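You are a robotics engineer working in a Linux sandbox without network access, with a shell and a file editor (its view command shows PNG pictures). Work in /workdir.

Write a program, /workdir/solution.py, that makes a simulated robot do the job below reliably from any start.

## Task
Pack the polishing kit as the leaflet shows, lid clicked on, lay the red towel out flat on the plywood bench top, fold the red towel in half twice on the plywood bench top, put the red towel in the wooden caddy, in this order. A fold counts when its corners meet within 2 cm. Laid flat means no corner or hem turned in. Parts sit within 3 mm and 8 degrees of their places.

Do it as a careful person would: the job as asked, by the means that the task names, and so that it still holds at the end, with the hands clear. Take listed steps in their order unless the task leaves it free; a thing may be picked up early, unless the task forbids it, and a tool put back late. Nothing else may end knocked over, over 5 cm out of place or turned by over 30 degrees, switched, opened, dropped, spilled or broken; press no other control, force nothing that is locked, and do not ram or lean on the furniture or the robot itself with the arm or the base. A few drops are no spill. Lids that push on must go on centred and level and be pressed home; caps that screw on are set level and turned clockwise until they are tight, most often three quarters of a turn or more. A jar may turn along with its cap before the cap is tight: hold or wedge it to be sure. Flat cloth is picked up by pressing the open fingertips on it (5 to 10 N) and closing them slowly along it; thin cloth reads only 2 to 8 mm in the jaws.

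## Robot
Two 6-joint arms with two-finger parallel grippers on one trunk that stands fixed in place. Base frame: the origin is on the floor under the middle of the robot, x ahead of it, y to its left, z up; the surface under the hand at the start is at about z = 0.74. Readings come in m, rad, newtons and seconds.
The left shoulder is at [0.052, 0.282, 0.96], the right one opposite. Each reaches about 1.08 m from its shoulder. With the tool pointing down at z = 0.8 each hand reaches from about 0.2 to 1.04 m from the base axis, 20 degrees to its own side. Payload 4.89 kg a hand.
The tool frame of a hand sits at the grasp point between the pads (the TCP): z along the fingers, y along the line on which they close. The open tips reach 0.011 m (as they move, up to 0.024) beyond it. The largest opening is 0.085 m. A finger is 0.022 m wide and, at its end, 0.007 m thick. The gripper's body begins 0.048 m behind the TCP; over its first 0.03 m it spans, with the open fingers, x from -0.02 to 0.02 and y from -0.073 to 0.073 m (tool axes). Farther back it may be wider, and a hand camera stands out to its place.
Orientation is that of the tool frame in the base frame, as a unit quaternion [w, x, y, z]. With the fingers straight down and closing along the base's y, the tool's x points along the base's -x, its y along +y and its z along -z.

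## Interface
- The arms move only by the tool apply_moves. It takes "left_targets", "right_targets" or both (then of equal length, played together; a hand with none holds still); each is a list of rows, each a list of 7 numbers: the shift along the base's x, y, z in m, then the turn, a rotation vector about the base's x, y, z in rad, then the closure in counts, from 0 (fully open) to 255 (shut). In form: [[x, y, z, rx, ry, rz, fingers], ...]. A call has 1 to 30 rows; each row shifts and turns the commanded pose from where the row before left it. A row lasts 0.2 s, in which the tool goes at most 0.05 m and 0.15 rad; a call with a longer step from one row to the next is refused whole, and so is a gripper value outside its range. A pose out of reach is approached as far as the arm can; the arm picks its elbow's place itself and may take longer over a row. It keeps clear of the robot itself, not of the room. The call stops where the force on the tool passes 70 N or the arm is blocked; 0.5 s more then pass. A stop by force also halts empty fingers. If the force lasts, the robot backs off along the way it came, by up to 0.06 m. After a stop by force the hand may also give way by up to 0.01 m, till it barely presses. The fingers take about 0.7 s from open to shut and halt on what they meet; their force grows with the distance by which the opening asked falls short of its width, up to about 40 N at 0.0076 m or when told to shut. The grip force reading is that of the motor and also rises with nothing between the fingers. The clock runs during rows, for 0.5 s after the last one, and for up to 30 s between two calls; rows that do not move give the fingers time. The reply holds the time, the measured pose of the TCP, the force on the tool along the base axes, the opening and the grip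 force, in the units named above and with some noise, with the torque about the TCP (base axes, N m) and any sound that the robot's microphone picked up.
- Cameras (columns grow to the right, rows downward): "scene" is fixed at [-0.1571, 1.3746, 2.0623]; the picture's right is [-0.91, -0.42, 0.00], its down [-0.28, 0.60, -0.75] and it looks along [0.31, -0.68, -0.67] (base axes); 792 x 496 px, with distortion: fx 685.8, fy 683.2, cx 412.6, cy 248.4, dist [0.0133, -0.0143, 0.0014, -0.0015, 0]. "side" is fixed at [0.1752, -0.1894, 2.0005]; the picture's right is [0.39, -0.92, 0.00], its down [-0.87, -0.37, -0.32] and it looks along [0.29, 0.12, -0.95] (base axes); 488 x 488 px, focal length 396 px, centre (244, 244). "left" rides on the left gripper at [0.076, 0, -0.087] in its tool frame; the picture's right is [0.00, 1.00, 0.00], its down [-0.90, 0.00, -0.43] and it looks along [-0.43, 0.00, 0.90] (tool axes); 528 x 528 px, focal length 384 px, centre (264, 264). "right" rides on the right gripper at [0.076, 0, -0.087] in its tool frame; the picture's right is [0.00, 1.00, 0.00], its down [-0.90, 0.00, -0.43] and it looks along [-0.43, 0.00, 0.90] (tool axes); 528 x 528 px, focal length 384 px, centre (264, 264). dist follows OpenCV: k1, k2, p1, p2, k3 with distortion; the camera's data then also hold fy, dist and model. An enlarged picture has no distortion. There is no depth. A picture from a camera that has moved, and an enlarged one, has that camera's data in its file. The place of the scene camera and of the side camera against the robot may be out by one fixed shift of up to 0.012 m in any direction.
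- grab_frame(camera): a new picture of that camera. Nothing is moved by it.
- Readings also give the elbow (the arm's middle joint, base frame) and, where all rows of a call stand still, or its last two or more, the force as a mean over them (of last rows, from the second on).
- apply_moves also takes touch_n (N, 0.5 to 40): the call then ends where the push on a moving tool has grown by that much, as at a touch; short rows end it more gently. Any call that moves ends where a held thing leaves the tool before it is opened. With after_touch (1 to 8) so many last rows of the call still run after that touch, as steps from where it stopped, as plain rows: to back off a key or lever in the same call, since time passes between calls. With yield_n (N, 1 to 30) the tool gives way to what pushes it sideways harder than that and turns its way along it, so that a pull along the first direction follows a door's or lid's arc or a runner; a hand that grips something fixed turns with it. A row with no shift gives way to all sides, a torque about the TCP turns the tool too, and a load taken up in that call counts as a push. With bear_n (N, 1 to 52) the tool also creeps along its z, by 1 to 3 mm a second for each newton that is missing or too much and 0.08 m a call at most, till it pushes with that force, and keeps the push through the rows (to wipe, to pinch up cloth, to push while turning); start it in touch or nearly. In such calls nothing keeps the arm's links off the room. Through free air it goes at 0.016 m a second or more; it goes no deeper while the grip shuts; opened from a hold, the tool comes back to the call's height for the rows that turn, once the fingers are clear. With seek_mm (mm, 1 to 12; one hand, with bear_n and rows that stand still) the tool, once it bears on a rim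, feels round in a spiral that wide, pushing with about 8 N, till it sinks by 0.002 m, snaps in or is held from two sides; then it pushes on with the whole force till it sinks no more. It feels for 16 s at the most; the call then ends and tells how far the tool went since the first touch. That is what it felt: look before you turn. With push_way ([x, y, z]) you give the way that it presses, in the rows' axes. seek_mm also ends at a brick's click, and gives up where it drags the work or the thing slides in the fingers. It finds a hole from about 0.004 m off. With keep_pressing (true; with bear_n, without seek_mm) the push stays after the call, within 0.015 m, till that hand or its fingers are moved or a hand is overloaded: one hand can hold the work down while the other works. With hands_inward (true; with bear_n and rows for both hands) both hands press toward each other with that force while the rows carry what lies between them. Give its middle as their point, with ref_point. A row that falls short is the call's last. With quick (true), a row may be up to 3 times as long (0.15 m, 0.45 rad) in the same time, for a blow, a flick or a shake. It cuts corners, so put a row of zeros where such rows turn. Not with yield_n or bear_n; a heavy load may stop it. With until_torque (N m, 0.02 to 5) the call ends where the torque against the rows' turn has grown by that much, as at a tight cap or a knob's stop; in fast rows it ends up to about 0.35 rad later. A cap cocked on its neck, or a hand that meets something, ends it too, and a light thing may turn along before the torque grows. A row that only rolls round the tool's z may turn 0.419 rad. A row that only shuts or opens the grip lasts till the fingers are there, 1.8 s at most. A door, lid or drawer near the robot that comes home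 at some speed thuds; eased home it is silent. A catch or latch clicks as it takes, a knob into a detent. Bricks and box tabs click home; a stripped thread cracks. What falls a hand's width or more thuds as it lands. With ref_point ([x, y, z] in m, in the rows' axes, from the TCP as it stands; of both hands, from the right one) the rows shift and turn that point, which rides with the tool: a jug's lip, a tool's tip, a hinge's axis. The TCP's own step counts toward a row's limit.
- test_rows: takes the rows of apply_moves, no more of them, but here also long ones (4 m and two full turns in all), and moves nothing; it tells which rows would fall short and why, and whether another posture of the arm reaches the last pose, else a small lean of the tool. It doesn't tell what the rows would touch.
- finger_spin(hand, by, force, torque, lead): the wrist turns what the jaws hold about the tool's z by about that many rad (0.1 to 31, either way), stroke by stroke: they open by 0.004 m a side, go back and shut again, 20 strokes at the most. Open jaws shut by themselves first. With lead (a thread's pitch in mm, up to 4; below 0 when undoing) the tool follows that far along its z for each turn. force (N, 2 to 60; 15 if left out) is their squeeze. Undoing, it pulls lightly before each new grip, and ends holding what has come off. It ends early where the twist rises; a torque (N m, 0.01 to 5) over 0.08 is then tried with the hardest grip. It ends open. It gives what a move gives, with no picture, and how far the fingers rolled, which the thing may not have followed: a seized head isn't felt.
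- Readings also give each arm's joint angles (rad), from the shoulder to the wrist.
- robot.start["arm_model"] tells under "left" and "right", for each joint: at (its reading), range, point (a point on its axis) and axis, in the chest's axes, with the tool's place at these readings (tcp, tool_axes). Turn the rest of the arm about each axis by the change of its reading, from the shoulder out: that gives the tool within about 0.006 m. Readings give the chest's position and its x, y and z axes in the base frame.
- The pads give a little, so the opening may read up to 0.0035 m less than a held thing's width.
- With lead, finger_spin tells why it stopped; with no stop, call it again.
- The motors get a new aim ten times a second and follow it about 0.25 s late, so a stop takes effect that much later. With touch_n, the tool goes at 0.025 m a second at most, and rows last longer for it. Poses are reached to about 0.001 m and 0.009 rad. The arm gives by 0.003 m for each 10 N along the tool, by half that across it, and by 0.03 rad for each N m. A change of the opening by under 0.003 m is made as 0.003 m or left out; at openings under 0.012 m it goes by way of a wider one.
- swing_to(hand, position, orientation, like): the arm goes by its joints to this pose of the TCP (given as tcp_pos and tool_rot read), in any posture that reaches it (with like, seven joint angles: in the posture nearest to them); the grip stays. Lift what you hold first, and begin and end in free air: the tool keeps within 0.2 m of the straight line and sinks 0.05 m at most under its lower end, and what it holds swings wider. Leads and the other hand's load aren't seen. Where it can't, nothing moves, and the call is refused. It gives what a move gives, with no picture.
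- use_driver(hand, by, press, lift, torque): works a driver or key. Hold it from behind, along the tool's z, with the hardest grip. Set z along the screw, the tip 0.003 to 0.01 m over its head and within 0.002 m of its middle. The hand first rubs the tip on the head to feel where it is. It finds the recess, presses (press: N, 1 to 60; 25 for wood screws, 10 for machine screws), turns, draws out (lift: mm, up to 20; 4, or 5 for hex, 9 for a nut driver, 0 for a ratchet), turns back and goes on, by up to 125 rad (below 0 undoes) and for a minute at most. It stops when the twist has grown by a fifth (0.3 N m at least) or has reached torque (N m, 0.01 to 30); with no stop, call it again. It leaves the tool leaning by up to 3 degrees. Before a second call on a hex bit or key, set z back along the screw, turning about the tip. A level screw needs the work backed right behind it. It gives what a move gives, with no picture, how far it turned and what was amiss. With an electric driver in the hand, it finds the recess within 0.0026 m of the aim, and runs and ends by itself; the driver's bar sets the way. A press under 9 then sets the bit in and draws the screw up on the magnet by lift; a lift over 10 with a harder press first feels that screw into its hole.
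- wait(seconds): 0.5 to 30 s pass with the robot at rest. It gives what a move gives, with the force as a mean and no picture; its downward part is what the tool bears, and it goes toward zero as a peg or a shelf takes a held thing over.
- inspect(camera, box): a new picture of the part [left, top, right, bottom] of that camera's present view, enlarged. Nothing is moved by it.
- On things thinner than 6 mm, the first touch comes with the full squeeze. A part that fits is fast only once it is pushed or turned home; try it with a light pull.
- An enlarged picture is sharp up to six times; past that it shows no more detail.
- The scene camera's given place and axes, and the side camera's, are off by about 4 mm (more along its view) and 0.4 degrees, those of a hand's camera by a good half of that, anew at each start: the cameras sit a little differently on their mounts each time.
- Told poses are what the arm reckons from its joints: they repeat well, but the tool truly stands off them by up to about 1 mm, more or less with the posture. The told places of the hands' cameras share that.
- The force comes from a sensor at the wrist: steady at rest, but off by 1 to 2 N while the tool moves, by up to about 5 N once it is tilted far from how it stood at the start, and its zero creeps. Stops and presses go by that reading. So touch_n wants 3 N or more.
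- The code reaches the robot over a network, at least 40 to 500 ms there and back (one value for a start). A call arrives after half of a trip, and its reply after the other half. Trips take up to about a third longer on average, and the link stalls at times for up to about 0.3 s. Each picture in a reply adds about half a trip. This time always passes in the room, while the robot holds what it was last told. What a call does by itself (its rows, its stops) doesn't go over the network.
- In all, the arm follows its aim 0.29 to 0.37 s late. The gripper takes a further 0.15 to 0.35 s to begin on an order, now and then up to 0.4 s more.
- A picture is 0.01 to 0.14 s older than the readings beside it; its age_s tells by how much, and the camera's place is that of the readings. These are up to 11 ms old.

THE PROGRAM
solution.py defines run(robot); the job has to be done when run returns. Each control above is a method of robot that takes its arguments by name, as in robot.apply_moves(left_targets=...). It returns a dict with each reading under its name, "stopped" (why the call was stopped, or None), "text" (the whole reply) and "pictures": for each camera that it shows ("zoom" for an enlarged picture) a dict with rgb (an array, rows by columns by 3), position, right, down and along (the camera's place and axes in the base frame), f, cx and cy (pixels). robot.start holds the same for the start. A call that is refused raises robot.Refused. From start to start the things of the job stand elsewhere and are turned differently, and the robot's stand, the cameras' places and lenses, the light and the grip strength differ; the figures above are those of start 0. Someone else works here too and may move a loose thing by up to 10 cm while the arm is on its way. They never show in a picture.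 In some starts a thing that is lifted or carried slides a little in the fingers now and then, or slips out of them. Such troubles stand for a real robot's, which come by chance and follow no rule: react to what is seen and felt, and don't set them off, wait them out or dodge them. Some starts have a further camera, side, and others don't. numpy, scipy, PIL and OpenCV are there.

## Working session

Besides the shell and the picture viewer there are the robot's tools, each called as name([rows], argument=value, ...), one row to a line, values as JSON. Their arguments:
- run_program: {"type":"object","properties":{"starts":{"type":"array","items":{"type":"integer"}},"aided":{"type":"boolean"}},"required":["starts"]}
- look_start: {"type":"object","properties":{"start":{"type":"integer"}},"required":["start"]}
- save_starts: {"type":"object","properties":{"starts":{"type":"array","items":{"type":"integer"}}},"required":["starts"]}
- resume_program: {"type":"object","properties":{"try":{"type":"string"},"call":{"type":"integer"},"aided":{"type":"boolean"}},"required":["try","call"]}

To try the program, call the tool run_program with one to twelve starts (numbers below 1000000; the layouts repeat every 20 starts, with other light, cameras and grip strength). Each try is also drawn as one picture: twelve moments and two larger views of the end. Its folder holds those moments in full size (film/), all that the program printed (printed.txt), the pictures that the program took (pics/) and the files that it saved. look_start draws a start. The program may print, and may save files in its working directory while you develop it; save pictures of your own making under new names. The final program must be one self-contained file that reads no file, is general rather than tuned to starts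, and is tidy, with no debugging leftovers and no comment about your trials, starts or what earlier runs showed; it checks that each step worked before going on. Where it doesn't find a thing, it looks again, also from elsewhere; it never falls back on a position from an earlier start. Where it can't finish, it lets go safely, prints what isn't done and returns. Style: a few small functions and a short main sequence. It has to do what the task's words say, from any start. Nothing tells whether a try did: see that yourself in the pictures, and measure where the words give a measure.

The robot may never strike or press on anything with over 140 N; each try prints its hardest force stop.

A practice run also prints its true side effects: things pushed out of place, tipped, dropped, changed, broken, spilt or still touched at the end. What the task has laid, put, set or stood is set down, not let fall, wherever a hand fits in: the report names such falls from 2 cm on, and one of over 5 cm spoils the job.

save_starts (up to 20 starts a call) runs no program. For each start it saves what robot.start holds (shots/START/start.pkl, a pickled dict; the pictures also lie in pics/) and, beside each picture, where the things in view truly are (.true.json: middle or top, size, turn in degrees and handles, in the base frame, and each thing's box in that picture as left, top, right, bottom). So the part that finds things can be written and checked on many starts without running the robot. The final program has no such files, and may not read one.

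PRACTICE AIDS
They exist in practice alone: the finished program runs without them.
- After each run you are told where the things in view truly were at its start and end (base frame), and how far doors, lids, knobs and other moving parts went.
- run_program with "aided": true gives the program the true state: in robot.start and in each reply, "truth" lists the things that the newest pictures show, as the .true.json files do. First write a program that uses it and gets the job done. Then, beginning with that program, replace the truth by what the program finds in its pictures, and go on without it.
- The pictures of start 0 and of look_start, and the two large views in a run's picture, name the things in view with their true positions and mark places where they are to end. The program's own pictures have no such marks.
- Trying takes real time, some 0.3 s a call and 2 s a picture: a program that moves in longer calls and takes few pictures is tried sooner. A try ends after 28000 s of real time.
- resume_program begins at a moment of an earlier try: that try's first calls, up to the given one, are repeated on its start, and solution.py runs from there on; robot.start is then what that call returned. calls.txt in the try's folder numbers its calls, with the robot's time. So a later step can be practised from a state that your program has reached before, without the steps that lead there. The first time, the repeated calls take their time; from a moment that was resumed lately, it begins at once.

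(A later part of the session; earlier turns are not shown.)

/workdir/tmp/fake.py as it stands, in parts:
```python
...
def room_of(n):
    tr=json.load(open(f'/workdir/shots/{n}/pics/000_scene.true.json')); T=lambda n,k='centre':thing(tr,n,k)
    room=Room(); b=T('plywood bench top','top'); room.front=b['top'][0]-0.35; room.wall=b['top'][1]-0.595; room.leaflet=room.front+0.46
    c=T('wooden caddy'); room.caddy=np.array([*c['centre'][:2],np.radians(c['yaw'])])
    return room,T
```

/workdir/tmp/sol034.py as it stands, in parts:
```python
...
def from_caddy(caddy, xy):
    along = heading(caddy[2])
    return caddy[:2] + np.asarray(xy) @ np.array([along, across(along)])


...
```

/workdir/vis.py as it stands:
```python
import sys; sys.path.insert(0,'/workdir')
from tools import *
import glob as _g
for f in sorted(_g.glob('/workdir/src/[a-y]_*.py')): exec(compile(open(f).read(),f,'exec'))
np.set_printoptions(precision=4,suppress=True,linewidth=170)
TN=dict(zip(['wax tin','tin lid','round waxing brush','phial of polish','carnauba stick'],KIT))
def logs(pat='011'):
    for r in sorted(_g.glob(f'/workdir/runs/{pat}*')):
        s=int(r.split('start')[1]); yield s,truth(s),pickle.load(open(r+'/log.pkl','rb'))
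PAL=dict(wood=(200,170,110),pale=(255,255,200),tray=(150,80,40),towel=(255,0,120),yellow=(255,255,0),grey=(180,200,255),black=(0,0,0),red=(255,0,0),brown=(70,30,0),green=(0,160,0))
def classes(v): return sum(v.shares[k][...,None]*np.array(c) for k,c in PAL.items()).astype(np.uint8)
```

```bash
cd /workdir; cat src/b_vision.py
```

```text
# ---------------------------------------------------------------- seeing

# log(red/green), log(green/blue) and log(green), each less that of the bench top: middle, spread
COLOURS = {
    "wood": ((0.01, 0.0, -0.15), (0.04, 0.07, 0.40)),
    "pale": ((-0.06, -0.09, 0.10), (0.03, 0.05, 0.25)),
    "tray": ((0.21, 0.0, -0.40), (0.06, 0.09, 0.30)),
    "towel": ((0.60, -0.27, -0.65), (0.20, 0.07, 0.45)),
    "yellow": ((0.04, 0.55, 0.0), (0.08, 0.16, 0.30)),
    "grey": ((-0.15, -0.28, 0.15), (0.05, 0.07, 0.35)),
    "black": ((-0.13, -0.28, -1.15), (0.09, 0.12, 0.45)),
    "red": ((0.52, 0.13, -1.00), (0.12, 0.12, 0.30)),
    "brown": ((0.27, 0.16, -1.10), (0.08, 0.12, 0.25)),
    "green": ((-0.33, 0.04, -0.90), (0.14, 0.09, 0.30)),
}


class View:
    """A picture of a hand camera; `mount` is the camera's shift and turn from its told place."""

    def __init__(self, picture, mount=np.zeros(6)):
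        self.picture = picture
        self.remount(mount)
        light = np.log(cv2.GaussianBlur(picture["rgb"].astype(np.float32), (0, 0), 0.7) + 4)
        tint = np.dstack([light[..., 0] - light[..., 1], light[..., 1] - light[..., 2], light[..., 1]])
        wood = (abs(tint[..., 0] - 0.13) < 0.13) & (abs(tint[..., 1] - 0.32) < 0.12) & (tint[..., 2] > 3.9)
        self.tint = tint - (np.median(tint[wood], axis=0) if wood.any() else np.float32([0.13, 0.31, 5.0]))
        odds = {name: (1 + (((self.tint - middle) / spread) ** 2).sum(axis=2) / 8) ** -6
                for name, (middle, spread) in COLOURS.items()}
        total = sum(odds.values())
        self.shares = {name: (odd / total).astype(np.float32) for name, odd in odds.items()}
        lacquer = cv2.GaussianBlur(self.shares["red"], (0, 0), 8) > 0.15    # its gloss and its shade count too
        self.shares["red"] += lacquer * (self.shares["towel"] + self.shares["brown"])

    def remount(self, mount):
        axes = np.array([self.picture[name] for name in ("right", "down", "along")])
        self.place = self.picture["position"] + mount[:3] @ axes
        self.axes = Rotation.from_rotvec(mount[3:]).as_matrix() @ axes
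        self.centre = np.array([self.picture["cx"], self.picture["cy"]]) - 0.5

    def pixel(self, points):
        seen = (points - self.place) @ self.axes.T
        return self.centre + self.picture["f"] * seen[..., :2] / np.maximum(seen[..., 2:], 0.01)

    def point(self, pixel, z):
        """Where the ray of a pixel meets the level z."""
        ray = np.r_[(pixel - self.centre) / self.picture["f"], 1] @ self.axes
        return self.place + ray * (z - self.place[2]) / ray[2]

    def sample(self, image, points):
        where = self.pixel(points).astype(np.float32)
        return cv2.remap(image, where[..., 0], where[..., 1], cv2.INTER_LINEAR)

    def chart(self, image, corner, size, cell, height=0.0):
        """The image laid out on a level grid, rows along x and columns along y."""
        grid = np.moveaxis(np.indices(size), 0, -1) * cell + corner
        return self.sample(image, np.dstack([grid, np.full(size, BENCH + height)]))


def peak(scores, blur=1.0):
    """The highest score and its (row, column), to a fraction of a cell."""
    scores = np.pad(cv2.GaussianBlur(scores, (0, 0), blur), 1, mode="edge")
    row, column = np.array(np.unravel_index(scores[1:-1, 1:-1].argmax(), np.subtract(scores.shape, 2))) + 1
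    lines = scores[row - 1:row + 2, column], scores[row, column - 1:column + 2]
    fine = [(c - a) / (2 * (2 * b - a - c) + 1e-9) for a, b, c in lines]
    return scores[row, column], np.array([row, column]) - 1 + fine


# ---------------------------------------------------------------- the kit

@dataclass(eq=False)
class Part:
    name: str
    profile: list           # (height, radius, colour of the band below), from the foot up
    key: str                # the colour that gives it away
    sure: float             # the match from which on it counts as found
    grip: float             # height of the fingertips over its foot when it is held
    socket: float           # its socket's place along the caddy

    def __post_init__(self):
        self.radius, self.height = self.profile[0][1], self.profile[-1][0]


TIN = Part("wax tin", [(0, .026, None), (.02, .026, "green"), (.03, .026, None), (.03, .0245, None),
                       (.03, 0, "yellow")], "yellow", 0.55, 0.020, -0.0765)
LID = Part("tin lid", [(0, .028, None), (.01, .028, None), (.01, .0275, None), (.01, 0, "grey")],
           "grey", 0.55, 0.002, -0.0765)
BRUSH = Part("brush", [(0, .017, None), (.002, .016, None), (.017, .016, "red"), (.031, .0135, "red"),
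                       (.042, .0155, "red"), (.066, .018, None), (.072, .016, "pale")], "red", 0.35, 0.026, -0.0135)
PHIAL = Part("phial", [(0, .014, None), (.0175, .014, "brown"), (.044, .014, None), (.0495, .014, "brown"),
                       (.058, .0095, "brown"), (.072, .0095, "black")], "black", 0.3, 0.026, 0.0415)
STICK = Part("wax stick", [(0, .011, None), (.05, .011, "yellow")], "yellow", 0.55, 0.026, 0.0895)
KIT = [TIN, LID, BRUSH, PHIAL, STICK]
CHAMFER = 0.00125


def stencils(view, part, foot, axis, sunk):
    """For each colour of the part, weights that favour it where it would show and not round about."""
    side = unit(np.cross(axis, [0.3, 0.5, 0.01]))
    turns = np.linspace(0, 2 * np.pi, 32)
    circle = np.outer(np.cos(turns), side) + np.outer(np.sin(turns), np.cross(axis, side))
    rings = np.array([view.pixel(foot + max(height, sunk) * axis + radius * circle)
                      for height, radius, _ in part.profile])
    rim = int(np.clip(0.25 * np.ptp(rings[0], axis=0).max(), 2, 12))
    corner = np.floor(rings.min(axis=(0, 1))) - rim
    size = np.minimum(rings.max(axis=(0, 1)) - corner + rim + 1, 600).astype(int)
    drawing = np.zeros(size[::-1], np.uint8)
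    colours = [colour or (None if axis[2] > 0.5 else "pale") for _, _, colour in part.profile]
    for band in range(1, len(rings))[::1 if (view.place - foot) @ axis > 0 else -1]:
        hull = cv2.convexHull(np.int32(16 * (rings[band - 1:band + 1] - corner).reshape(-1, 2)))
        cv2.fillConvexPoly(drawing, hull, 1 + colours.index(colours[band]), shift=4)
    shown = {colour: drawing == 1 + colours.index(colour) for colour in colours[1:] if colour}
    area = max(np.sum(list(shown.values())), 0.4 * np.count_nonzero(drawing), 1)
    return corner, size, {colour: np.float32((2 * mask - (ndimage.distance_transform_edt(~mask) <= rim)) / area)
                          for colour, mask in shown.items()}


def fit_part(view, part, foot, axis=UP, reach=12, rounds=3, sunk=0.0):
    """Shift the part on its level until it matches the picture best: (score up to 1, foot)."""
    for _ in range(rounds):
        corner, size, weights = stencils(view, part, foot, axis, sunk)
        crop = np.c_[np.eye(2), reach - corner]
        score, shift = peak(sum(
            cv2.matchTemplate(cv2.warpAffine(view.shares[colour], crop, tuple(size + 2 * reach)), weight, cv2.TM_CCORR)
            for colour, weight in weights.items()))
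        middle = foot + axis * part.height / 2
        foot = foot + view.point(view.pixel(middle) + shift[::-1] - reach, middle[2]) - middle
    return score, foot


def fit_lying(view, part, middle):
    """The best match of the part on its side about this point of its support: (score, foot, axis)."""
    def lying(angle, middle, reach):
        axis = np.r_[heading(angle), 0]
        score, foot = fit_part(view, part, middle - axis * part.height / 2, axis, reach, rounds=1)
        return score, angle, foot + axis * part.height / 2

    reach = int(0.025 * view.picture["f"] / np.linalg.norm(middle - view.place))
    score, angle, middle = max(lying(angle, middle + part.radius * UP, reach) for angle in np.arange(0, 6.2, 0.39))
    for step in (0.13, 0.04):
        score, angle, middle = max(lying(angle + turn * step, middle, 8) for turn in range(-2, 3))
    axis = np.r_[heading(angle), 0]
    return score, middle - axis * part.height / 2, axis


def spots(view, colour, height):
    """The middles of the patches of a colour, taken to lie at this height."""
    _, _, stats, middles = cv2.connectedComponentsWithStats(np.uint8(view.shares[colour] > 0.5))
    return [view.point(middle, BENCH + height) for middle, stat in zip(middles[1:], stats[1:])
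            if 25 < stat[4] < 30000]


def find_caddy(view):
    """The caddy by its brown tray and walls and its dark sockets: (score, [x, y, yaw])."""
    cell, corner = 0.003, np.array([0.2, -0.9])
    brown = view.chart(view.shares["tray"], corner, (320, 380), cell, BLOCK_TOP)
    dark = view.chart(np.clip(-view.tint[..., 2], 0, 0.8), corner, (320, 380), cell, BLOCK_TOP)
    grid = (np.moveaxis(np.indices((141, 141)), 0, -1) - 70) * cell

    def contrast(chart, inside, outside):
        return cv2.matchTemplate(chart, np.float32(inside / inside.sum() - outside / outside.sum()), cv2.TM_CCORR)

    def match(yaw):
        local = to_caddy(np.array([0, 0, yaw]), grid)
        beyond = (np.abs(local) - CADDY_HALF).max(axis=2)
        block = (local[..., 1] > BLOCK_EDGE) & (beyond < -0.008)
        rims = np.min([np.linalg.norm(local - [part.socket, SOCKET_ROW], axis=2) - part.radius - CHAMFER
                       for part in KIT], axis=0)
        score, where = peak(contrast(brown, (beyond < 0) & ~block, block | (abs(beyond - 0.014) < 0.008))
                            + contrast(dark, abs(rims + 0.004) < 0.004, abs(rims - 0.004) < 0.004))
        return score, (*(corner + (where + 70) * cell), yaw)

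    yaw = max(map(match, np.arange(-np.pi, np.pi, 0.08)))[1][2]
    score, caddy = max(map(match, yaw + np.arange(-0.06, 0.061, 0.01)))
    return score, np.array(caddy)


def caddy_stays(view, caddy):
    """Whether the socket block still shows where it was, with brown wood on both sides."""
    along = np.linspace(-0.105, 0.105, 60)
    agreement = []
    for row, height, brown in [(0.06, TRAY_FLOOR, 1), (0.081, BLOCK_TOP, 0), (0.143, BLOCK_TOP, 0),
                               (0.151, CADDY_TOP, 1)]:
        points = np.c_[from_caddy(caddy, np.c_[along, [row] * 60]), [BENCH + height] * 60]
        shown = (np.abs(view.pixel(points) - [264, 130]) < [255, 125]).all(axis=1)
        share = view.sample(view.shares["tray"] + view.shares["brown"], points[None])[0]
        agreement += list(np.abs(share - brown)[shown] < 0.5)
    return len(agreement) < 20 or np.mean(agreement) > 0.65


def fit_socket(view, part, guess, reach=0.012):
    """The rim of a part's socket near the guess: (share of the rim that shows, middle)."""
    cell, radius = 0.0002, part.radius + CHAMFER
    half, free = int(radius / cell) + 6, int(reach / cell)
    corner = guess - (half + free) * cell
    chart = view.chart(view.tint[..., 2].copy(), corner, (2 * (half + free) + 1,) * 2, cell, BLOCK_TOP)
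    slope = np.dstack(np.gradient(cv2.GaussianBlur(chart, (0, 0), 1.2)))
    slope /= np.linalg.norm(slope, axis=2, keepdims=True) + 0.004
    grid = (np.moveaxis(np.indices((2 * half + 1,) * 2), 0, -1) - half) * cell
    span = np.linalg.norm(grid, axis=2, keepdims=True) + 1e-9
    ring = np.exp(-0.5 * ((span - radius) / 0.0003) ** 2)
    score, where = peak(cv2.matchTemplate(slope, np.float32(ring * grid / span / ring.sum()), cv2.TM_CCORR))
    return score, corner + (where + half) * cell


def find_edges(view, room):
    """Note the bench's near and right edges and the leaflet's foot, as far as they show."""
    cell, corner, size = 0.004, np.array([0.2, -0.9]), (240, 280)
    seen = view.chart(np.ones(view.tint.shape[:2], np.float32), corner, size, cell) > 0.99
    grey = view.chart(view.shares["grey"] + view.shares["black"], corner, size, cell) > 0.5
    top = ndimage.binary_opening(seen & ~grey, iterations=3)
    pieces, _ = ndimage.label(top)
    top = ndimage.binary_fill_holes(pieces == np.bincount(pieces[top]).argmax())
    near, right = top.argmax(axis=0), top.argmax(axis=1)
    room.front = corner[0] + cell * (2 + np.percentile(near[top.any(axis=0)], 40))
    first = int((room.front - corner[0]) / cell)
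    room.wall = corner[1] + cell * (2 + np.percentile(right[first + 5:first + 50], 60))
    paper = view.chart(view.shares["grey"], corner, size, cell)[first + 80:first + 135, 100:200] > 0.5
    rows = np.flatnonzero(paper.mean(axis=1) > 0.25)
    room.leaflet = corner[0] + cell * (first + 80 + (rows[0] if len(rows) else 35))


def calibrate(sightings):
    """The camera mounting that brings together the sightings (view, pixel, z) of one point."""
    def errors(guess):
        misses = [guess[:6] / [0.0025, 0.0025, 0.003, 0.004, 0.004, 0.004]]
        for view, pixel, z in sightings:
            view.remount(guess[:6])
            point = view.point(pixel, z)
            misses.append((point[:2] - guess[6:]) / (0.003 * np.linalg.norm(point - view.place)))
        return np.concatenate(misses)

    view, pixel, z = sightings[-1]
    return least_squares(errors, np.r_[np.zeros(6), view.point(pixel, z)[:2]], x_scale=0.001).x[:6]
```

```bash
cd /workdir; cat src/c_kit.py
```

```text
# ---------------------------------------------------------------- finding the kit

class Job:
    """The robot and all that it has found out."""

    def __init__(self, robot):
        self.robot, self.arms, self.room = robot, Arms(robot), Room()
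        self.mounts = {hand: np.zeros(6) for hand in HANDS}
        self.packed = []
        self.grip = None

    def look(self, hand=RIGHT):
        return View(self.robot.grab_frame(camera=hand)["pictures"][hand], self.mounts[hand])

    def look_from(self, pose):
        self.arms.travel({RIGHT: pose}, 0.125, rest=2, width=OPEN)
        return self.look()


def in_sight(view, points):
    """Whether the points lie within the picture and clear of the open fingers."""
    column, row = view.pixel(points).T
    return (abs(column - 264) < 250) & (10 < row) & (row < np.where(abs(column - 264) < 100, 450, 310))


def find_part(view, room, part):
    """The part's foot and axis as this picture shows them, or None."""
    fits = []
    for spot in spots(view, part.key, 0.6 * part.height):
        if in_sight(view, spot) and room.front < spot[0] < room.leaflet + 0.03 and spot[1] > room.wall:
            on_tin = part is LID and TIN in room.places and np.linalg.norm((spot - room.places[TIN][0])[:2]) < 0.03
            ground = at(spot, SOCKET_FLOOR + 0.026 if on_tin else room.level(spot))
            score, foot = fit_part(view, part, ground, reach=25)
            fits.append((score + 0.05, foot, UP))
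            if part is not LID and 0.1 < score < 0.8:
                fits.append(fit_lying(view, part, ground))
    if part is STICK and TIN in room.places:
        fits = [fit for fit in fits if np.linalg.norm(fit[1] + fit[2] * 0.025 - room.places[TIN][0] - 0.025 * UP) > 0.03]
    fits = [fit for fit in fits if fit[1][0] < room.leaflet - 0.012]
    score, *place = max(fits, key=lambda fit: fit[0], default=(0,))
    return place if score > part.sure else None


def notice_parts(job, view):
    """Note where this picture shows the loose parts; give those that it shows."""
    seen = []
    for part in KIT[len(job.packed):]:
        if place := find_part(view, job.room, part):
            job.room.places[part] = place
            seen.append(part)
    return seen


def survey(job):
    """Look over the bench from several places until the caddy and all loose parts are found."""
    room, views = job.room, []
    room.caddy, room.places, room.towel = None, {}, []
    for ahead, y, z, yaw in [(0.15, -0.3, 1.2, 0), (0.1, 0, 1.17, 0), (0.22, -0.18, 1.15, 0.7),
                             (0.04, -0.35, 1.15, 0), (0.1, 0.08, 1.08, 0.6)]:
        views.append(job.look_from((room.front + ahead, y, z, yaw, -0.05, 0)))
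        if room.caddy is None and (found := find_caddy(views[-1]))[0] > 0.6:
            room.caddy = found[1]
            room.places.update({part: (seat_of(room, part), UP) for part in job.packed})
        notice_parts(job, views[-1])
        cloth = views[-1].chart(views[-1].shares["towel"], (0, -1), (60, 90), 0.02)
        room.towel += list(0.02 * np.argwhere(cloth > 0.9) - (0, 1))
        if room.caddy is not None and len(room.places) == len(KIT):
            return views
    missing = ["caddy"] if room.caddy is None else [part.name for part in KIT if part not in room.places]
    raise Trouble("cannot see the " + " and the ".join(missing))


def calibrate_camera(job):
    """Look at the tin with the hand turned several ways, to learn how the camera really sits."""
    views, (foot, _) = survey(job), job.room.places[TIN]
    for yaw in (-1.6, 1.6, 0):
        options = [(posed(foot, (0.02, 0, 0.14), (turn, lean, 0)), 0.03 * abs(lean) + 0.004 * abs(turn - yaw))
                   for turn, lean in product(YAWS, LEANS)]
        views.append(job.look_from(job.room.best_pose(RIGHT, options, OPEN)[0]))
    fits = [(view, *fit_part(view, TIN, foot)) for view in views]
    tops = [(view, place + TIN.height * UP) for view, score, place in fits if score > 0.7]
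    if min(score for _, score, _ in fits[-3:]) < 0.7 or np.ptp([top for _, top in tops], axis=0).max() > 0.015:
        raise Trouble("the tin did not stay in one place")
    job.mounts[RIGHT] = calibrate([(view, view.pixel(top), top[2]) for view, top in tops])


# ---------------------------------------------------------------- handling the kit

YAWS = np.arange(-2.2, 2.21, 0.2)
LEANS = np.arange(-0.6, 0.61, 0.1)


@dataclass
class Grip:
    """A part in the right hand: its foot and its axis in the tool frame."""
    part: Part
    foot: np.ndarray
    axis: np.ndarray

    @classmethod
    def at(cls, part, place, pose):
        back = attitude(pose[3:]).inv()
        return cls(part, back.apply(place[0] - pose[:3]), back.apply(place[1].copy()))

    def place(self, pose):
        turn = attitude(pose[3:])
        return pose[:3] + turn.apply(self.foot), turn.apply(self.axis)

    def upright(self, foot, yaw):
        """The pose that stands the part on this point."""
        return posed(foot, self.foot, (yaw, np.arctan2(self.axis[0], -self.axis[2]), 0))


def grasp_pose(part, place, angles):
    """The pose that has the fingertips on both sides of the part."""
    foot, axis = place
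    corner = 0.011 * abs(np.sin(angles[1]))
    if axis[2] > 0.5:
        tips = foot + (part.grip + corner) * UP
    else:
        tips = foot + axis * (0.5 * part.height - 0.002) + (0.003 + corner - part.radius) * UP
    return posed(tips, (0, 0, tip_reach(2 * part.radius)), angles)


def seat_of(room, part):
    """Where the part's foot is to end."""
    return at(from_caddy(room.caddy, [part.socket, SOCKET_ROW]), SOCKET_FLOOR + 0.022 * (part is LID))


def plan_seating(room, part):
    """Angles of the hand for taking the standing part and for seating it, with one lean for both."""
    plans = []
    for lean in LEANS:
        (take, first), (put, second) = [
            room.best_pose(RIGHT, [(grasp_pose(part, place, (yaw, lean, 0)), 0.002 * abs(yaw)) for yaw in YAWS],
                           2 * part.radius + spare, ignore)
            for place, spare, ignore in [(room.places[part], 0.016, [part]),
                                         ((seat_of(room, part), UP), 0.008, [part, TIN, "caddy"])]]
        plans.append((min(first, second) + 0.2 * (first + second) - 0.025 * abs(lean), take[3:], put[3:]))
    return max(plans, key=lambda plan: plan[0])[1:]


def sight_seat(job, part, angles):
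    """Look at the part's socket, or at the tin for the lid, from close by."""
    seat = seat_of(job.room, part)
    view = job.look_from(shifted(grasp_pose(part, (seat, UP), angles), 0.09 * UP))
    if part is LID:
        score, middle = fit_part(view, TIN, at(seat, SOCKET_FLOOR), reach=20, sunk=BLOCK_TOP - SOCKET_FLOOR)
    else:
        score, middle = fit_socket(view, part, seat[:2])
    if score < 0.55:
        raise Trouble(f"the place for the {part.name} is not where it was")
    job.room.caddy[:2] += middle[:2] - seat[:2]


def take(job, part, angles):
    """Come down on the part in stages, looking at it each time, and grip it."""
    arms, room, width = job.arms, job.room, 2 * part.radius + 0.016
    for over in (0.1, 0.06):
        before = room.places[part]
        pose = shifted(grasp_pose(part, before, angles), over * UP)
        if part not in notice_parts(job, job.look_from(pose)):
            raise Trouble(f"the {part.name} is not where it was")
        if np.abs(np.subtract(room.places[part], before) / [[0.012], [0.4]]).max() > 1:
            raise Trouble(f"the {part.name} has moved")
    pose = grasp_pose(part, room.places[part], angles)
    arms.go(RIGHT, shifted(pose, 0.06 * UP), width=width, rest=2)
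    if not (arms.go(RIGHT, pose, step=0.01, touch_n=4) and arms.settle(RIGHT, pose)):
        raise Trouble(f"the way down to the {part.name} is blocked")
    score, foot = fit_part(job.look(), part, *room.places[part], reach=25)
    if score < 0.6 * part.sure or np.linalg.norm(foot - room.places[part][0]) > 0.005:
        raise Trouble(f"the {part.name} is not between the fingers")
    arms.jaws([RIGHT], 2 * part.radius - 0.003, rows=3)
    arms.jaws([RIGHT], 2 * part.radius - 0.016, rows=3)
    if abs(arms.width(RIGHT) - 2 * part.radius + 0.002) > 0.006:
        raise Trouble(f"the {part.name} is not in the hand")
    job.grip = Grip.at(part, room.places.pop(part), pose)
    job.grip.foot[1] = 0


def lift_needed(room, grip, pose):
    """How far the pose must rise for hand and part to clear what is under and beside them."""
    (foot, axis), radius = grip.place(pose), grip.part.radius
    ends = np.array([foot, foot + axis * grip.part.height]) + radius * abs(axis[2]) * UP
    balls = np.r_[hand_balls(pose, 2 * radius), np.c_[ends, [radius] * 2]]
    lifts = [np.where(aside < balls[:, 3] + 0.012, balls[:, 3] + 0.008 - above, -1)
             for aside, above in room.obstacles(balls)]
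    return max(np.max(lifts), BENCH + room.level(foot) + 0.004 - (balls[-2:, 2] - radius).min(),
               BENCH + 0.003 - (balls[:-2, 2] - balls[:-2, 3]).min())


def carry(job, goal):
    """Bring the held part over the goal, slowly and no higher than the things on the way need."""
    room, grip, start, routes = job.room, job.grip, job.arms.pose(RIGHT), []
    way = goal - start
    count = 3 + int(max(np.linalg.norm(way[:2]) / 0.015, np.abs(way[3:]).sum() / 0.12))
    share = np.linspace(0, 1, count)
    for bulge, skew in [(0, 1), *product((-0.16, -0.1, -0.05, 0.05, 0.1, 0.16), (0.6, 1.6))]:
        poses = start + np.outer(share, way)
        poses[:, :2] += np.outer(bulge * np.sin(np.pi * share ** skew), across(heading(bearing(way))))
        heights = poses[:, 2] + [lift_needed(room, grip, pose) for pose in poses]
        heights[-1] = max(heights[-1], goal[2])
        steps = np.abs(np.subtract.outer(range(count), range(count)))
        poses[:, 2] = (heights - 0.012 * np.maximum(steps - 1, 0)).max(axis=1)
        feet = np.array([grip.place(pose)[0] for pose in poses])
        tight = min(min(room.clearance(RIGHT, pose, 2 * grip.part.radius) for pose in poses[1:-1:2]),
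                    feet[1:, 0].min() - room.front - 0.03, 0)
        length = np.linalg.norm(np.diff(poses[:, :2], axis=0), axis=1).sum()
        routes.append((length * (np.mean(feet[:, 2]) - BENCH + 0.03) - tight, poses))
    if not job.arms.go(RIGHT, *min(routes, key=lambda route: route[0])[1], goal, step=0.024, rest=1):
        raise Trouble(f"the {grip.part.name} slipped out")


def lower(job, pose, force):
    """Come straight down until something bears; give how far over the pose that was."""
    job.arms.go(RIGHT, shifted(pose, -0.007 * UP), step=0.002, touch_n=force)
    return job.arms.pose(RIGHT)[2] - pose[2]


def let_go(job):
    """Open the right hand a little and lift it clear."""
    arms, job.grip = job.arms, None
    arms.jaws([RIGHT], min(OPEN, arms.width(RIGHT) + 0.012), rows=3)
    for _ in range(2):
        if arms.raise_by([RIGHT], max(0, BENCH + 0.125 - arms.pose(RIGHT)[2]), step=0.02):
            break


def free_spot(room, near):
    """A clear place on the bench, in easy reach and not far from this point."""
    points = np.array([at(xy) for xy in product(np.arange(room.front + 0.12, min(room.leaflet - 0.15, 0.76), 0.02),
                                                np.arange(room.wall + 0.25, 0.05, 0.02))])
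    gaps = [aside for aside, _ in room.obstacles(points, ["caddy"])]
    gaps.append((np.abs(to_caddy(room.caddy, points[:, :2])) - CADDY_HALF).max(axis=1))
    gaps += [np.linalg.norm(points[:, :2] - point, axis=1) + 0.03 for point in room.towel]
    return points[np.argmax(np.minimum(np.min(gaps, axis=0), 0.09) - 0.1 * np.linalg.norm(points - near, axis=1))]


def set_aside(job, standing=True):
    """Put the held part down at a clear place, on its foot or on its side as it is."""
    grip, pose = job.grip, job.arms.pose(RIGHT)
    spot, middle = free_spot(job.room, pose[:3]), grip.foot + grip.axis * grip.part.height / 2
    if standing:
        options = [(grip.upright(spot, yaw), 0.002 * abs(yaw - pose[3])) for yaw in YAWS]
    else:
        options = [(posed(spot + grip.part.radius * UP, middle, (yaw, pose[4], 0)), 0.002 * abs(abs(yaw) - 1))
                   for yaw in YAWS]
    goal, _ = job.room.best_pose(RIGHT, options, 2 * grip.part.radius + 0.012)
    carry(job, shifted(goal, 0.008 * UP))
    note("aside", lower(job, goal, 5), goal)
    let_go(job)
    job.room.caddy = None


def stand_up(job, part):
    """Stand a fallen part on its foot, or else lay it where there is room to do that."""
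    room, place, width = job.room, job.room.places[part], 2 * part.radius + 0.016
    yaws = [yaw for yaw in bearing(place[1]) + np.pi * np.arange(-1, 2) if abs(yaw) < 2.3]
    options = [(grasp_pose(part, place, (yaw, 1.07 if heading(yaw) @ place[1][:2] > 0 else -0.5, 0)), 0) for yaw in yaws]
    pose, worth = room.best_pose(RIGHT, options, width, [part])
    if worth < 0.004:
        options = [(grasp_pose(part, place, (yaw, lean, 0)), 0.02 * abs(lean)) for yaw, lean in product(yaws, LEANS)]
        pose, _ = room.best_pose(RIGHT, options, width, [part])
    note("stand", part, place[0], place[1], worth, pose)
    take(job, part, pose[3:])
    set_aside(job, standing=worth >= 0.004)


def seat_part(job, yaw):
    """Carry the held part to its seat and set it in."""
    arms, grip, part = job.arms, job.grip, job.grip.part
    home = grip.upright(seat_of(job.room, part), yaw)
    above = shifted(home, (0.017 if part is LID else 0.023) * UP)
    carry(job, above)
    view, (foot, axis) = job.look(), grip.place(arms.pose(RIGHT))
    inhand(job, view, grip)
    if not caddy_stays(view, job.room.caddy):
        raise Trouble("the caddy has moved")
    if np.linalg.norm(fit_part(view, part, foot, axis, reach=40)[1] - foot) > 0.005:
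        raise Trouble(f"the {part.name} has slid in the fingers")
    arms.settle(RIGHT, above)
    short = lower(job, home, 12)
    note("down", part, short)
    if short > 0.004:
        arms.jaws([RIGHT], arms.asked[RIGHT], rows=2, bear_n=12, seek_mm=4, push_way=[0, 0, -1])
        note("seek", part, arms.pose(RIGHT)[:3] - home[:3])
        if arms.pose(RIGHT)[2] - home[2] > 0.008:
            raise Trouble(f"the {part.name} does not go in")
        job.room.caddy[:2] += 0.5 * (arms.pose(RIGHT) - home)[:2]
    let_go(job)


def press_home(job, part, angles):
    """Feel with the fingertips whether the part sits at its depth; the lid is pressed until it clicks."""
    arms, width = job.arms, 0.026 if part in (TIN, LID) else 0.0
    pose = posed(seat_of(job.room, part) + part.height * UP, (0, 0, tip_reach(width)), angles)
    pose[2] += 0.011 * abs(np.sin(angles[1]))
    arms.travel({RIGHT: shifted(pose, 0.025 * UP)}, 0.125, width=width, rest=2)
    proud = lower(job, pose, 5)
    note("top", part, proud)
    for force in (35, 48):
        if part is LID and -0.005 < proud < 0.006 and (force == 35 or not arms.clicked):
            arms.jaws([RIGHT], width, rows=8, bear_n=force, push_way=[0, 0, -1])
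    arms.raise_by([RIGHT], 0.006, step=0.003)
    let_go(job)
    return -0.005 < proud < 0.006 and (part is not LID or arms.clicked)


def pack(job, part):
    """One try at getting the part into its place, or at least to where it can be taken."""
    room, (foot, axis) = job.room, job.room.places[part]
    if axis[2] < 0.5:
        return stand_up(job, part)
    taking, putting = plan_seating(room, part)
    if room.level(foot) < BLOCK_TOP:
        sight_seat(job, part, putting)
        job.arms.clicked = False
        take(job, part, taking)
        seat_part(job, putting[0])
        if not press_home(job, part, putting):
            raise Trouble(f"the {part.name} does not sit in its place")
    elif np.linalg.norm((foot - seat_of(room, part))[:2]) > 0.012 or not press_home(job, part, putting):
        take(job, part, taking)
        return set_aside(job)
    room.places[part] = (seat_of(room, part), UP)
    job.packed.append(part)


def put_away(job):
    """After a mishap, set down whatever is still held; all must then be looked for afresh."""
    try:
        if job.grip and job.arms.width(RIGHT) > 2 * job.grip.part.radius - 0.008:
            set_aside(job)
    except Trouble as trouble:
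        print("Also:", trouble)
    let_go(job)
    job.room.caddy = None


def pack_kit(job):
    job.arms.move({LEFT: [PARKED[LEFT]], RIGHT: [(0.48, -0.3, 1.2, 0, 0, 0)]}, rest=1)
    find_edges(job.look(), job.room)
    for _ in range(20):
        try:
            if not job.mounts[RIGHT].any():
                calibrate_camera(job)
            if job.room.caddy is None:
                survey(job)
            pack(job, KIT[len(job.packed)])
        except Trouble as trouble:
            print("Trying again:", trouble)
            put_away(job)
        if len(job.packed) == len(KIT):
            return
    raise Trouble(f"the {KIT[len(job.packed)].name} is not in its place")
```

```bash
cd /workdir; cat devlib.py exp.py dev.sh pick.py; cat py; cat tmp/fake.py; ls runs/036_start5 runs/036_start5/film; cat runs/036_start5/printed.txt
```

```text
import pickle
np.set_printoptions(precision=4, suppress=True, linewidth=150, legacy='1.25')
def thing(truth,name,key='centre'):
    truth=truth['things'] if isinstance(truth,dict) else truth
    return next((t for t in truth if t['name']==name and key in t),None)
def fmt(a):
    if isinstance(a,Part): return a.name
    if isinstance(a,np.ndarray): return str((a*1000).round(1) if np.abs(a).max()<0.2 else a.round(2))
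    if isinstance(a,float): return f'{a:.3f}'
    return str(a)
class Spy:
    n=0
    def __init__(s,r): s.r=r; s.start=r.start; s.Refused=r.Refused
    def __getattr__(s,k):
        def f(**a):
            Spy.n+=1; o=getattr(s.r,k)(**a); Spy.last=o
            snd=[l for l in o['text'].split('\n') if any(w in l.lower() for w in ('sound','hear','click','thud'))]
            if snd or (o.get('stopped') and 'touch_n' not in a): note('!',k,o['stopped'],[x[:120] for x in snd])
            return o
        return f
def note(*a): print(f'#{Spy.n}',*map(fmt,a))
TRUE={'wax tin':'wax tin','tin lid':'tin lid','brush':'round waxing brush','phial':'phial of polish','wax stick':'carnauba stick'}
def inhand(job,view,grip):
    pose=job.arms.pose(RIGHT); foot,axis=grip.place(pose); back=attitude(pose[3:]).inv()
    sc,f=fit_part(view,grip.part,foot,axis,reach=30)
    t=thing(Spy.last['truth'],TRUE[grip.part.name]) if 'truth' in Spy.last else None
    if np.linalg.norm(f-foot)>0.003 or (t and np.linalg.norm(np.array(t["centre"])-foot-axis*grip.part.height/2)>0.002): note("inhand",grip.part,float(sc),back.apply(f-foot),*( ('true',back.apply(np.array(t['centre'])-foot-axis*grip.part.height/2),np.diff(t['foot_top_z'])) if t else ()))
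def snap(job,size=0.45):
    c=job.robot.start['pictures'].get('scene')
    if c is None: c=getattr(job,'scene',None) or job.robot.grab_frame(camera='scene')['pictures']['scene']; job.scene=c
    p=(job.arms.pose(RIGHT)[:3]*0.7+job.arms.pose(LEFT)[:3]*0.3) if job.arms.pose(RIGHT)[1]>-0.15 else job.arms.pose(RIGHT)[:3]
    p[2]=0.83; d=p-c['position']; z=d@c['along']; u=c['cx']+c['f']*(d@c['right'])/z; v=c['cy']+c['f']*(d@c['down'])/z; h=size/z*c['f']/2
    job.robot.inspect(camera='scene',box=[int(max(u-h,0)),int(max(v-h,0)),int(min(u+h,792)),int(min(v+h,496))])
    t=thing(Spy.last['truth'],'red towel') if 'truth' in Spy.last else None
    if t: print('      hang',(1000*(np.array(t['own_corners'])-[*job.arms.pose(RIGHT)[:2],0.74])).round().astype(int).tolist())
def tw(tag,outline=None):
    t=thing(Spy.last['truth'],'red towel') if 'truth' in Spy.last else None
    if not t: return note('TW',tag,'no truth')
    c=np.array(t['own_corners']); D=lambda i,j:int(1000*np.linalg.norm(c[i,:2]-c[j,:2]))
    extra=''
    if outline is not None:
        m,a,b=box_of(outline); extra='box %d x %d fill %.3f area %.3f'%(2000*np.linalg.norm(a),2000*np.linalg.norm(b),area_of(outline)/4/np.linalg.norm(a)/np.linalg.norm(b),area_of(outline)/TOWEL**2)
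    note('TW',tag,'open',t['lies_open'],'top',int(1000*(t['top_z']-0.74)),'01,12,23,30,02,13:',D(0,1),D(1,2),D(2,3),D(3,0),D(0,2),D(1,3),extra)
    if tag in('fold1','slid') and D(0,2)>200: o=np.argsort(c[:,0]); print('      pairs',[(1000*np.diff(c[sorted(q,key=lambda i:c[i,2])],axis=0))[0].round().tolist() for q in (o[:2],o[2:])])
    if max(D(0,2),D(1,3))<100: print("      GAP",max(D(i,j) for i in range(4) for j in range(i)),(1000*(c-[*c[0,:2],0.74])).round().astype(int).tolist())
    return c[:,:2]
def prepare(robot):
    job=Job(Spy(robot)); job.packed=list(KIT) if robot.start['time']>1 else []
    job.arms.travel({LEFT: PARKED[LEFT], RIGHT: (0.48, -0.3, 1.2, 0, 0, 0)}, rest=1,width=OPEN)
    find_edges(job.look(), job.room); survey(job)
    return job
def quick(robot):
    job=Job(Spy(robot)); job.packed=list(KIT)
    tr=job.robot.grab_frame(camera='scene')['truth']; T=lambda n,k='centre':thing(tr,n,k)
    job.scene=Spy.last['pictures']['scene']
    room=job.room; b=T('plywood bench top','top'); room.front=b['top'][0]-0.35; room.wall=b['top'][1]-0.595; room.leaflet=room.front+0.46
    c=T('wooden caddy'); room.caddy=np.array([*c['centre'][:2],np.radians(c['yaw'])])
    for p in KIT:
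        t=T(TRUE[p.name])
        if t: room.places[p]=(np.array([*t['centre'][:2],t['foot_top_z'][0]]),UP)
    return job

def corners(): return np.array(thing(Spy.last['truth'],'red towel')['own_corners'])
def mark(job,A):
    c=corners(); o=np.argsort(c[:,:2]@A); job.ref=(c,A,sorted(o[:2],key=lambda i:c[i,2])+sorted(o[2:],key=lambda i:c[i,2]))
def moved(job,width):
    if width<0.045 or not hasattr(job,'ref'): return
    job.robot.grab_frame(camera='left'); c,A,o=job.ref; d=(corners()-c)[o,:2]*1000
    print('      order',[int(i) for i in o],'along',(d@A).round(),'lat',(d@across(A)).round())
def rel(tag,job):
    h=LEFT if job.arms.width(LEFT)<0.02 else RIGHT
    job.robot.inspect(camera=h,box=[114,200,414,500]); p=job.arms.pose(h); p=p[:3]+attitude(p[3:]).apply([0,0,0.024]); d=(corners()-[*p[:2],0.74])[job.ref[2]]*1000
    print('   ',tag,'w',round(job.arms.width(LEFT)*1000,1),round(job.arms.width(RIGHT)*1000,1),'x',d[:,0].round(),'y',d[:,1].round(),'z',d[:,2].round(),round((p[2]-0.74)*1000))
def run(robot):
    job=quick(robot); room=job.room
    y=max(p[0][1] for p in room.places.values())+0.17
    outline=spread(job); calibrate_left(job,box_of(outline)[0]); outline=see_towel(job,box_of(outline)[0]); tw('flat',outline)
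    fold_once(job,outline,y)
    outline=see_towel(job,(room.front+0.16,y),0.36); tw('fold1',outline); mark(job,np.array([1.,0]))
    true=room.front; room.front=find_front(job.look(LEFT),outline,room.front); note('front',np.array([room.front-true]))
    fold_again(job,outline)
    outline=see_towel(job,(room.front+0.22,y),0.26); tw('fold2',outline)
    stow(job,outline)
    tray=from_caddy(room.caddy,(0,-0.037))
    view=job.look_from(room.best_pose(RIGHT,[(posed(at(tray),LENS+0.35*np.array([-0.22,0,0.975]),(yaw,lean,0)),0.03*abs(lean-0.2)+0.003*abs(yaw)) for yaw in YAWS for lean in LEANS],OPEN)[0])
    tw('tray',outline_in(view,0.008)); print(to_caddy(room.caddy,corners()[:,:2]).round(3).tolist())
#!/bin/bash
cd /workdir; cat src/[a-y]_*.py devlib.py ${1:-exp.py} > solution.py; python -m pyflakes solution.py 2>/dev/null; python -c "import ast;ast.parse(open('solution.py').read())"
import sys,glob
from PIL import Image,ImageDraw
# usage: pick.py cols size run:num[:crop] ...
cols,sz=int(sys.argv[1]),int(sys.argv[2]); it=sys.argv[3:]
W=Image.new('RGB',(cols*sz,sz*((len(it)+cols-1)//cols)))
for i,s in enumerate(it):
    r,n,*c=s.split(':'); f=[f for f in sorted(glob.glob(f'/workdir/runs/{r.replace("_","_start")}/pics/{n}*.png'))][0]
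    im=Image.open(f).convert('RGB')
    if c: im=im.crop((84,0,444,360))
    im=im.resize((sz,int(sz*im.size[1]/im.size[0])),Image.LANCZOS); ImageDraw.Draw(im).text((3,3),s,fill=(0,255,255)); W.paste(im,((i%cols)*sz,(i//cols)*sz))
W.save('/workdir/tmp/sheet.png')
#!/bin/bash
cd /workdir; PYTHONPATH=/workdir:$PYTHONPATH python "$@"
from vis import *
import json,pickle
def thing(truth,name,key='centre'):
    truth=truth['things'] if isinstance(truth,dict) else truth
    return next((t for t in truth if t['name']==name and key in t),None)
def room_of(n):
    tr=json.load(open(f'/workdir/shots/{n}/pics/000_scene.true.json')); T=lambda n,k='centre':thing(tr,n,k)
    room=Room(); b=T('plywood bench top','top'); room.front=b['top'][0]-0.35; room.wall=b['top'][1]-0.595; room.leaflet=room.front+0.46
    c=T('wooden caddy'); room.caddy=np.array([*c['centre'][:2],np.radians(c['yaw'])])
    return room,T
runs/036_start5:
calls.txt
film
film.png
pics
printed.txt
solution.py

runs/036_start5/film:
00_0s.png
01_19s.png
02_32s.png
03_50s.png
04_61s.png
05_85s.png
06_108s.png
07_134s.png
08_157s.png
09_189s.png
10_211s.png
11_240s.png
#38 TW flat open 1.000 top 4 01,12,23,30,02,13: 327 326 329 328 461 466 box 325 x 324 fill 0.962 area 0.955
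#49 TW fold1 open 0.510 top 15 01,12,23,30,02,13: 5 328 6 329 331 326 box 329 x 162 fill 0.961 area 0.485
      pairs [[-3.0, 5.0, 2.0], [-2.0, 6.0, 1.0]]
#50 front [1.]
#57 TW slid open 0.510 top 15 01,12,23,30,02,13: 5 327 7 327 330 325 box 329 x 166 fill 0.952 area 0.490
      pairs [[-3.0, 5.0, 1.0], [-3.0, 7.0, 1.0]]
    shut 0.8 w 2.8 2.4 x [-13. -16. 307. 304.] y [16. 20. 34. 41.] z [18. 23.  1.  2.] 6
#68 far [6.5 0.5] [ 5.6 -5.1]
    down w 2.8 2.8 x [ 3.  4. 33. 31.] y [16. 20. 14. 20.] z [34. 37.  1.  2.] 15
#76 TW fold2 open 0.270 top 15 01,12,23,30,02,13: 7 10 6 2 8 7 box 166 x 164 fill 0.963 area 0.249
      GAP 10 [[0, 0, 3], [-7, -3, 6], [2, -8, 1], [0, -2, 2]]
#83 TW slid open 0.260 top 15 01,12,23,30,02,13: 8 12 6 2 9 8 box 167 x 163 fill 0.966 area 0.249
      GAP 12 [[0, 0, 3], [-8, -3, 6], [3, -9, 1], [0, -3, 2]]
#85 stow [ 0.8  -0.53  0.78 -0.03 -0.    0.  ] [ 0.76 -0.48  1.54]
    shut 0.8 w 85.2 10.8 x [127. 137. 141. 139.] y [89. 92. 84. 90.] z [6. 3. 1. 2.] 5
    hang w 85.2 3.6 x [-24. -15. -25. -19.] y [86. 72. 56. 73.] z [125.  89.  91.  90.] 245
      hang [[-62, -21, 25], [-60, -17, 42], [-49, -19, 26], [-56, -24, 23]]
    laid w 85.2 3.6 x [-85. -47. -30. -38.] y [103. 146. 141. 145.] z [7. 6. 6. 6.] 21
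#104 TW tray open 0.220 top 46 01,12,23,30,02,13: 60 68 9 8 17 65 box 176 x 169 fill 0.786 area 0.220
      GAP 68 [[0, 0, 6], [-41, -44, 7], [16, -6, 6], [8, -1, 6]]
[[0.094, 0.013], [0.048, 0.053], [0.088, -0.003], [0.093, 0.005]]
```

View /workdir/start0/pics/000_scene.png

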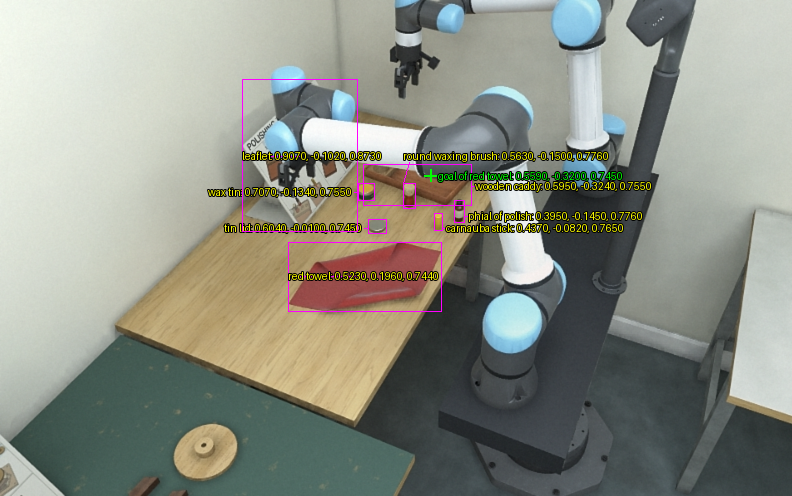

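```bash
cd /workdir; for s in 5 9 13; do sed -n '73,84p' runs/036_start$s/calls.txt | cut -c1-110; echo; done; cat exp2.py | head -30; cat > tmp/lay.py <<'E'
from tmp.fake import *
for n in range(20):
    room,T=room_of(n); tray=from_caddy(room.caddy,(0,-0.037))
    print(n,'front %.2f wall %.2f'%(room.front,room.wall),'tray',tray.round(2),'x-front %.2f y-wall %.2f'%(tray[0]-room.front,tray[1]-room.wall),'yaw',int(np.degrees(room.caddy[2])),'Ldist %.2f Rdist %.2f'%(np.hypot(tray[0]-.06,tray[1]-.42),np.hypot(tray[0]-.06,tray[1]+.42)))
E
./py tmp/lay.py
```

```text
73 167.5 s apply_moves
74 169.0 s apply_moves
75 173.7 s apply_moves
76 173.8 s grab_frame
77 179.5 s apply_moves
78 180.8 s apply_moves
79 182.7 s apply_moves
80 189.4 s apply_moves
81 190.7 s apply_moves
82 195.6 s apply_moves
83 195.7 s grab_frame
84 199.6 s apply_moves

73 170.6 s apply_moves
74 172.4 s apply_moves
75 177.6 s apply_moves
76 177.8 s grab_frame
77 183.7 s apply_moves
78 185.2 s apply_moves
79 187.2 s apply_moves
80 193.6 s apply_moves
81 195.1 s apply_moves
82 200.1 s apply_moves
83 200.4 s grab_frame
84 204.6 s apply_moves

73 165.1 s apply_moves
74 165.2 s grab_frame
75 167.8 s apply_moves
76 167.8 s inspect
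77 169.8 s apply_moves
78 171.3 s apply_moves
79 173.8 s apply_moves
80 175.2 s apply_moves
81 180.3 s apply_moves
82 180.4 s grab_frame
83 186.3 s apply_moves
84 187.6 s apply_moves

def run(robot):
    print(robot.start['text'][-900:])
0 front 0.34 wall -0.58 tray [ 0.56 -0.32] x-front 0.22 y-wall 0.26 yaw -96 Ldist 0.89 Rdist 0.51
1 front 0.44 wall -0.63 tray [ 0.75 -0.39] x-front 0.31 y-wall 0.24 yaw -2 Ldist 1.07 Rdist 0.69
2 front 0.44 wall -0.58 tray [ 0.62 -0.37] x-front 0.18 y-wall 0.21 yaw 6 Ldist 0.97 Rdist 0.56
3 front 0.49 wall -0.58 tray [ 0.72 -0.37] x-front 0.23 y-wall 0.21 yaw 12 Ldist 1.03 Rdist 0.66
4 front 0.49 wall -0.58 tray [ 0.7  -0.41] x-front 0.21 y-wall 0.17 yaw -19 Ldist 1.05 Rdist 0.64
5 front 0.54 wall -0.73 tray [ 0.8  -0.48] x-front 0.26 y-wall 0.25 yaw 88 Ldist 1.17 Rdist 0.74
6 front 0.54 wall -0.68 tray [ 0.79 -0.42] x-front 0.25 y-wall 0.26 yaw 88 Ldist 1.11 Rdist 0.73
7 front 0.49 wall -0.58 tray [ 0.65 -0.27] x-front 0.16 y-wall 0.31 yaw -91 Ldist 0.91 Rdist 0.61
8 front 0.49 wall -0.58 tray [ 0.76 -0.28] x-front 0.27 y-wall 0.30 yaw 104 Ldist 0.99 Rdist 0.71
9 front 0.54 wall -0.68 tray [ 0.83 -0.54] x-front 0.29 y-wall 0.14 yaw 8 Ldist 1.23 Rdist 0.78
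10 front 0.34 wall -0.58 tray [ 0.64 -0.39] x-front 0.30 y-wall 0.19 yaw 8 Ldist 1.00 Rdist 0.58
11 front 0.44 wall -0.58 tray [ 0.66 -0.4 ] x-front 0.22 y-wall 0.18 yaw -31 Ldist 1.02 Rdist 0.61
12 front 0.49 wall -0.63 tray [ 0.76 -0.46] x-front 0.27 y-wall 0.17 yaw -11 Ldist 1.12 Rdist 0.70
13 front 0.49 wall -0.63 tray [ 0.64 -0.31] x-front 0.15 y-wall 0.32 yaw -90 Ldist 0.94 Rdist 0.59
14 front 0.34 wall -0.58 tray [ 0.54 -0.32] x-front 0.20 y-wall 0.26 yaw -116 Ldist 0.89 Rdist 0.49
15 front 0.49 wall -0.63 tray [ 0.69 -0.35] x-front 0.20 y-wall 0.28 yaw -103 Ldist 0.99 Rdist 0.63
16 front 0.34 wall -0.58 tray [ 0.55 -0.31] x-front 0.21 y-wall 0.27 yaw -122 Ldist 0.88 Rdist 0.50
17 front 0.44 wall -0.58 tray [ 0.69 -0.41] x-front 0.25 y-wall 0.17 yaw 18 Ldist 1.05 Rdist 0.63
18 front 0.54 wall -0.68 tray [ 0.81 -0.48] x-front 0.27 y-wall 0.20 yaw 3 Ldist 1.17 Rdist 0.75
19 front 0.44 wall -0.58 tray [ 0.68 -0.41] x-front 0.24 y-wall 0.17 yaw 23 Ldist 1.04 Rdist 0.62
```

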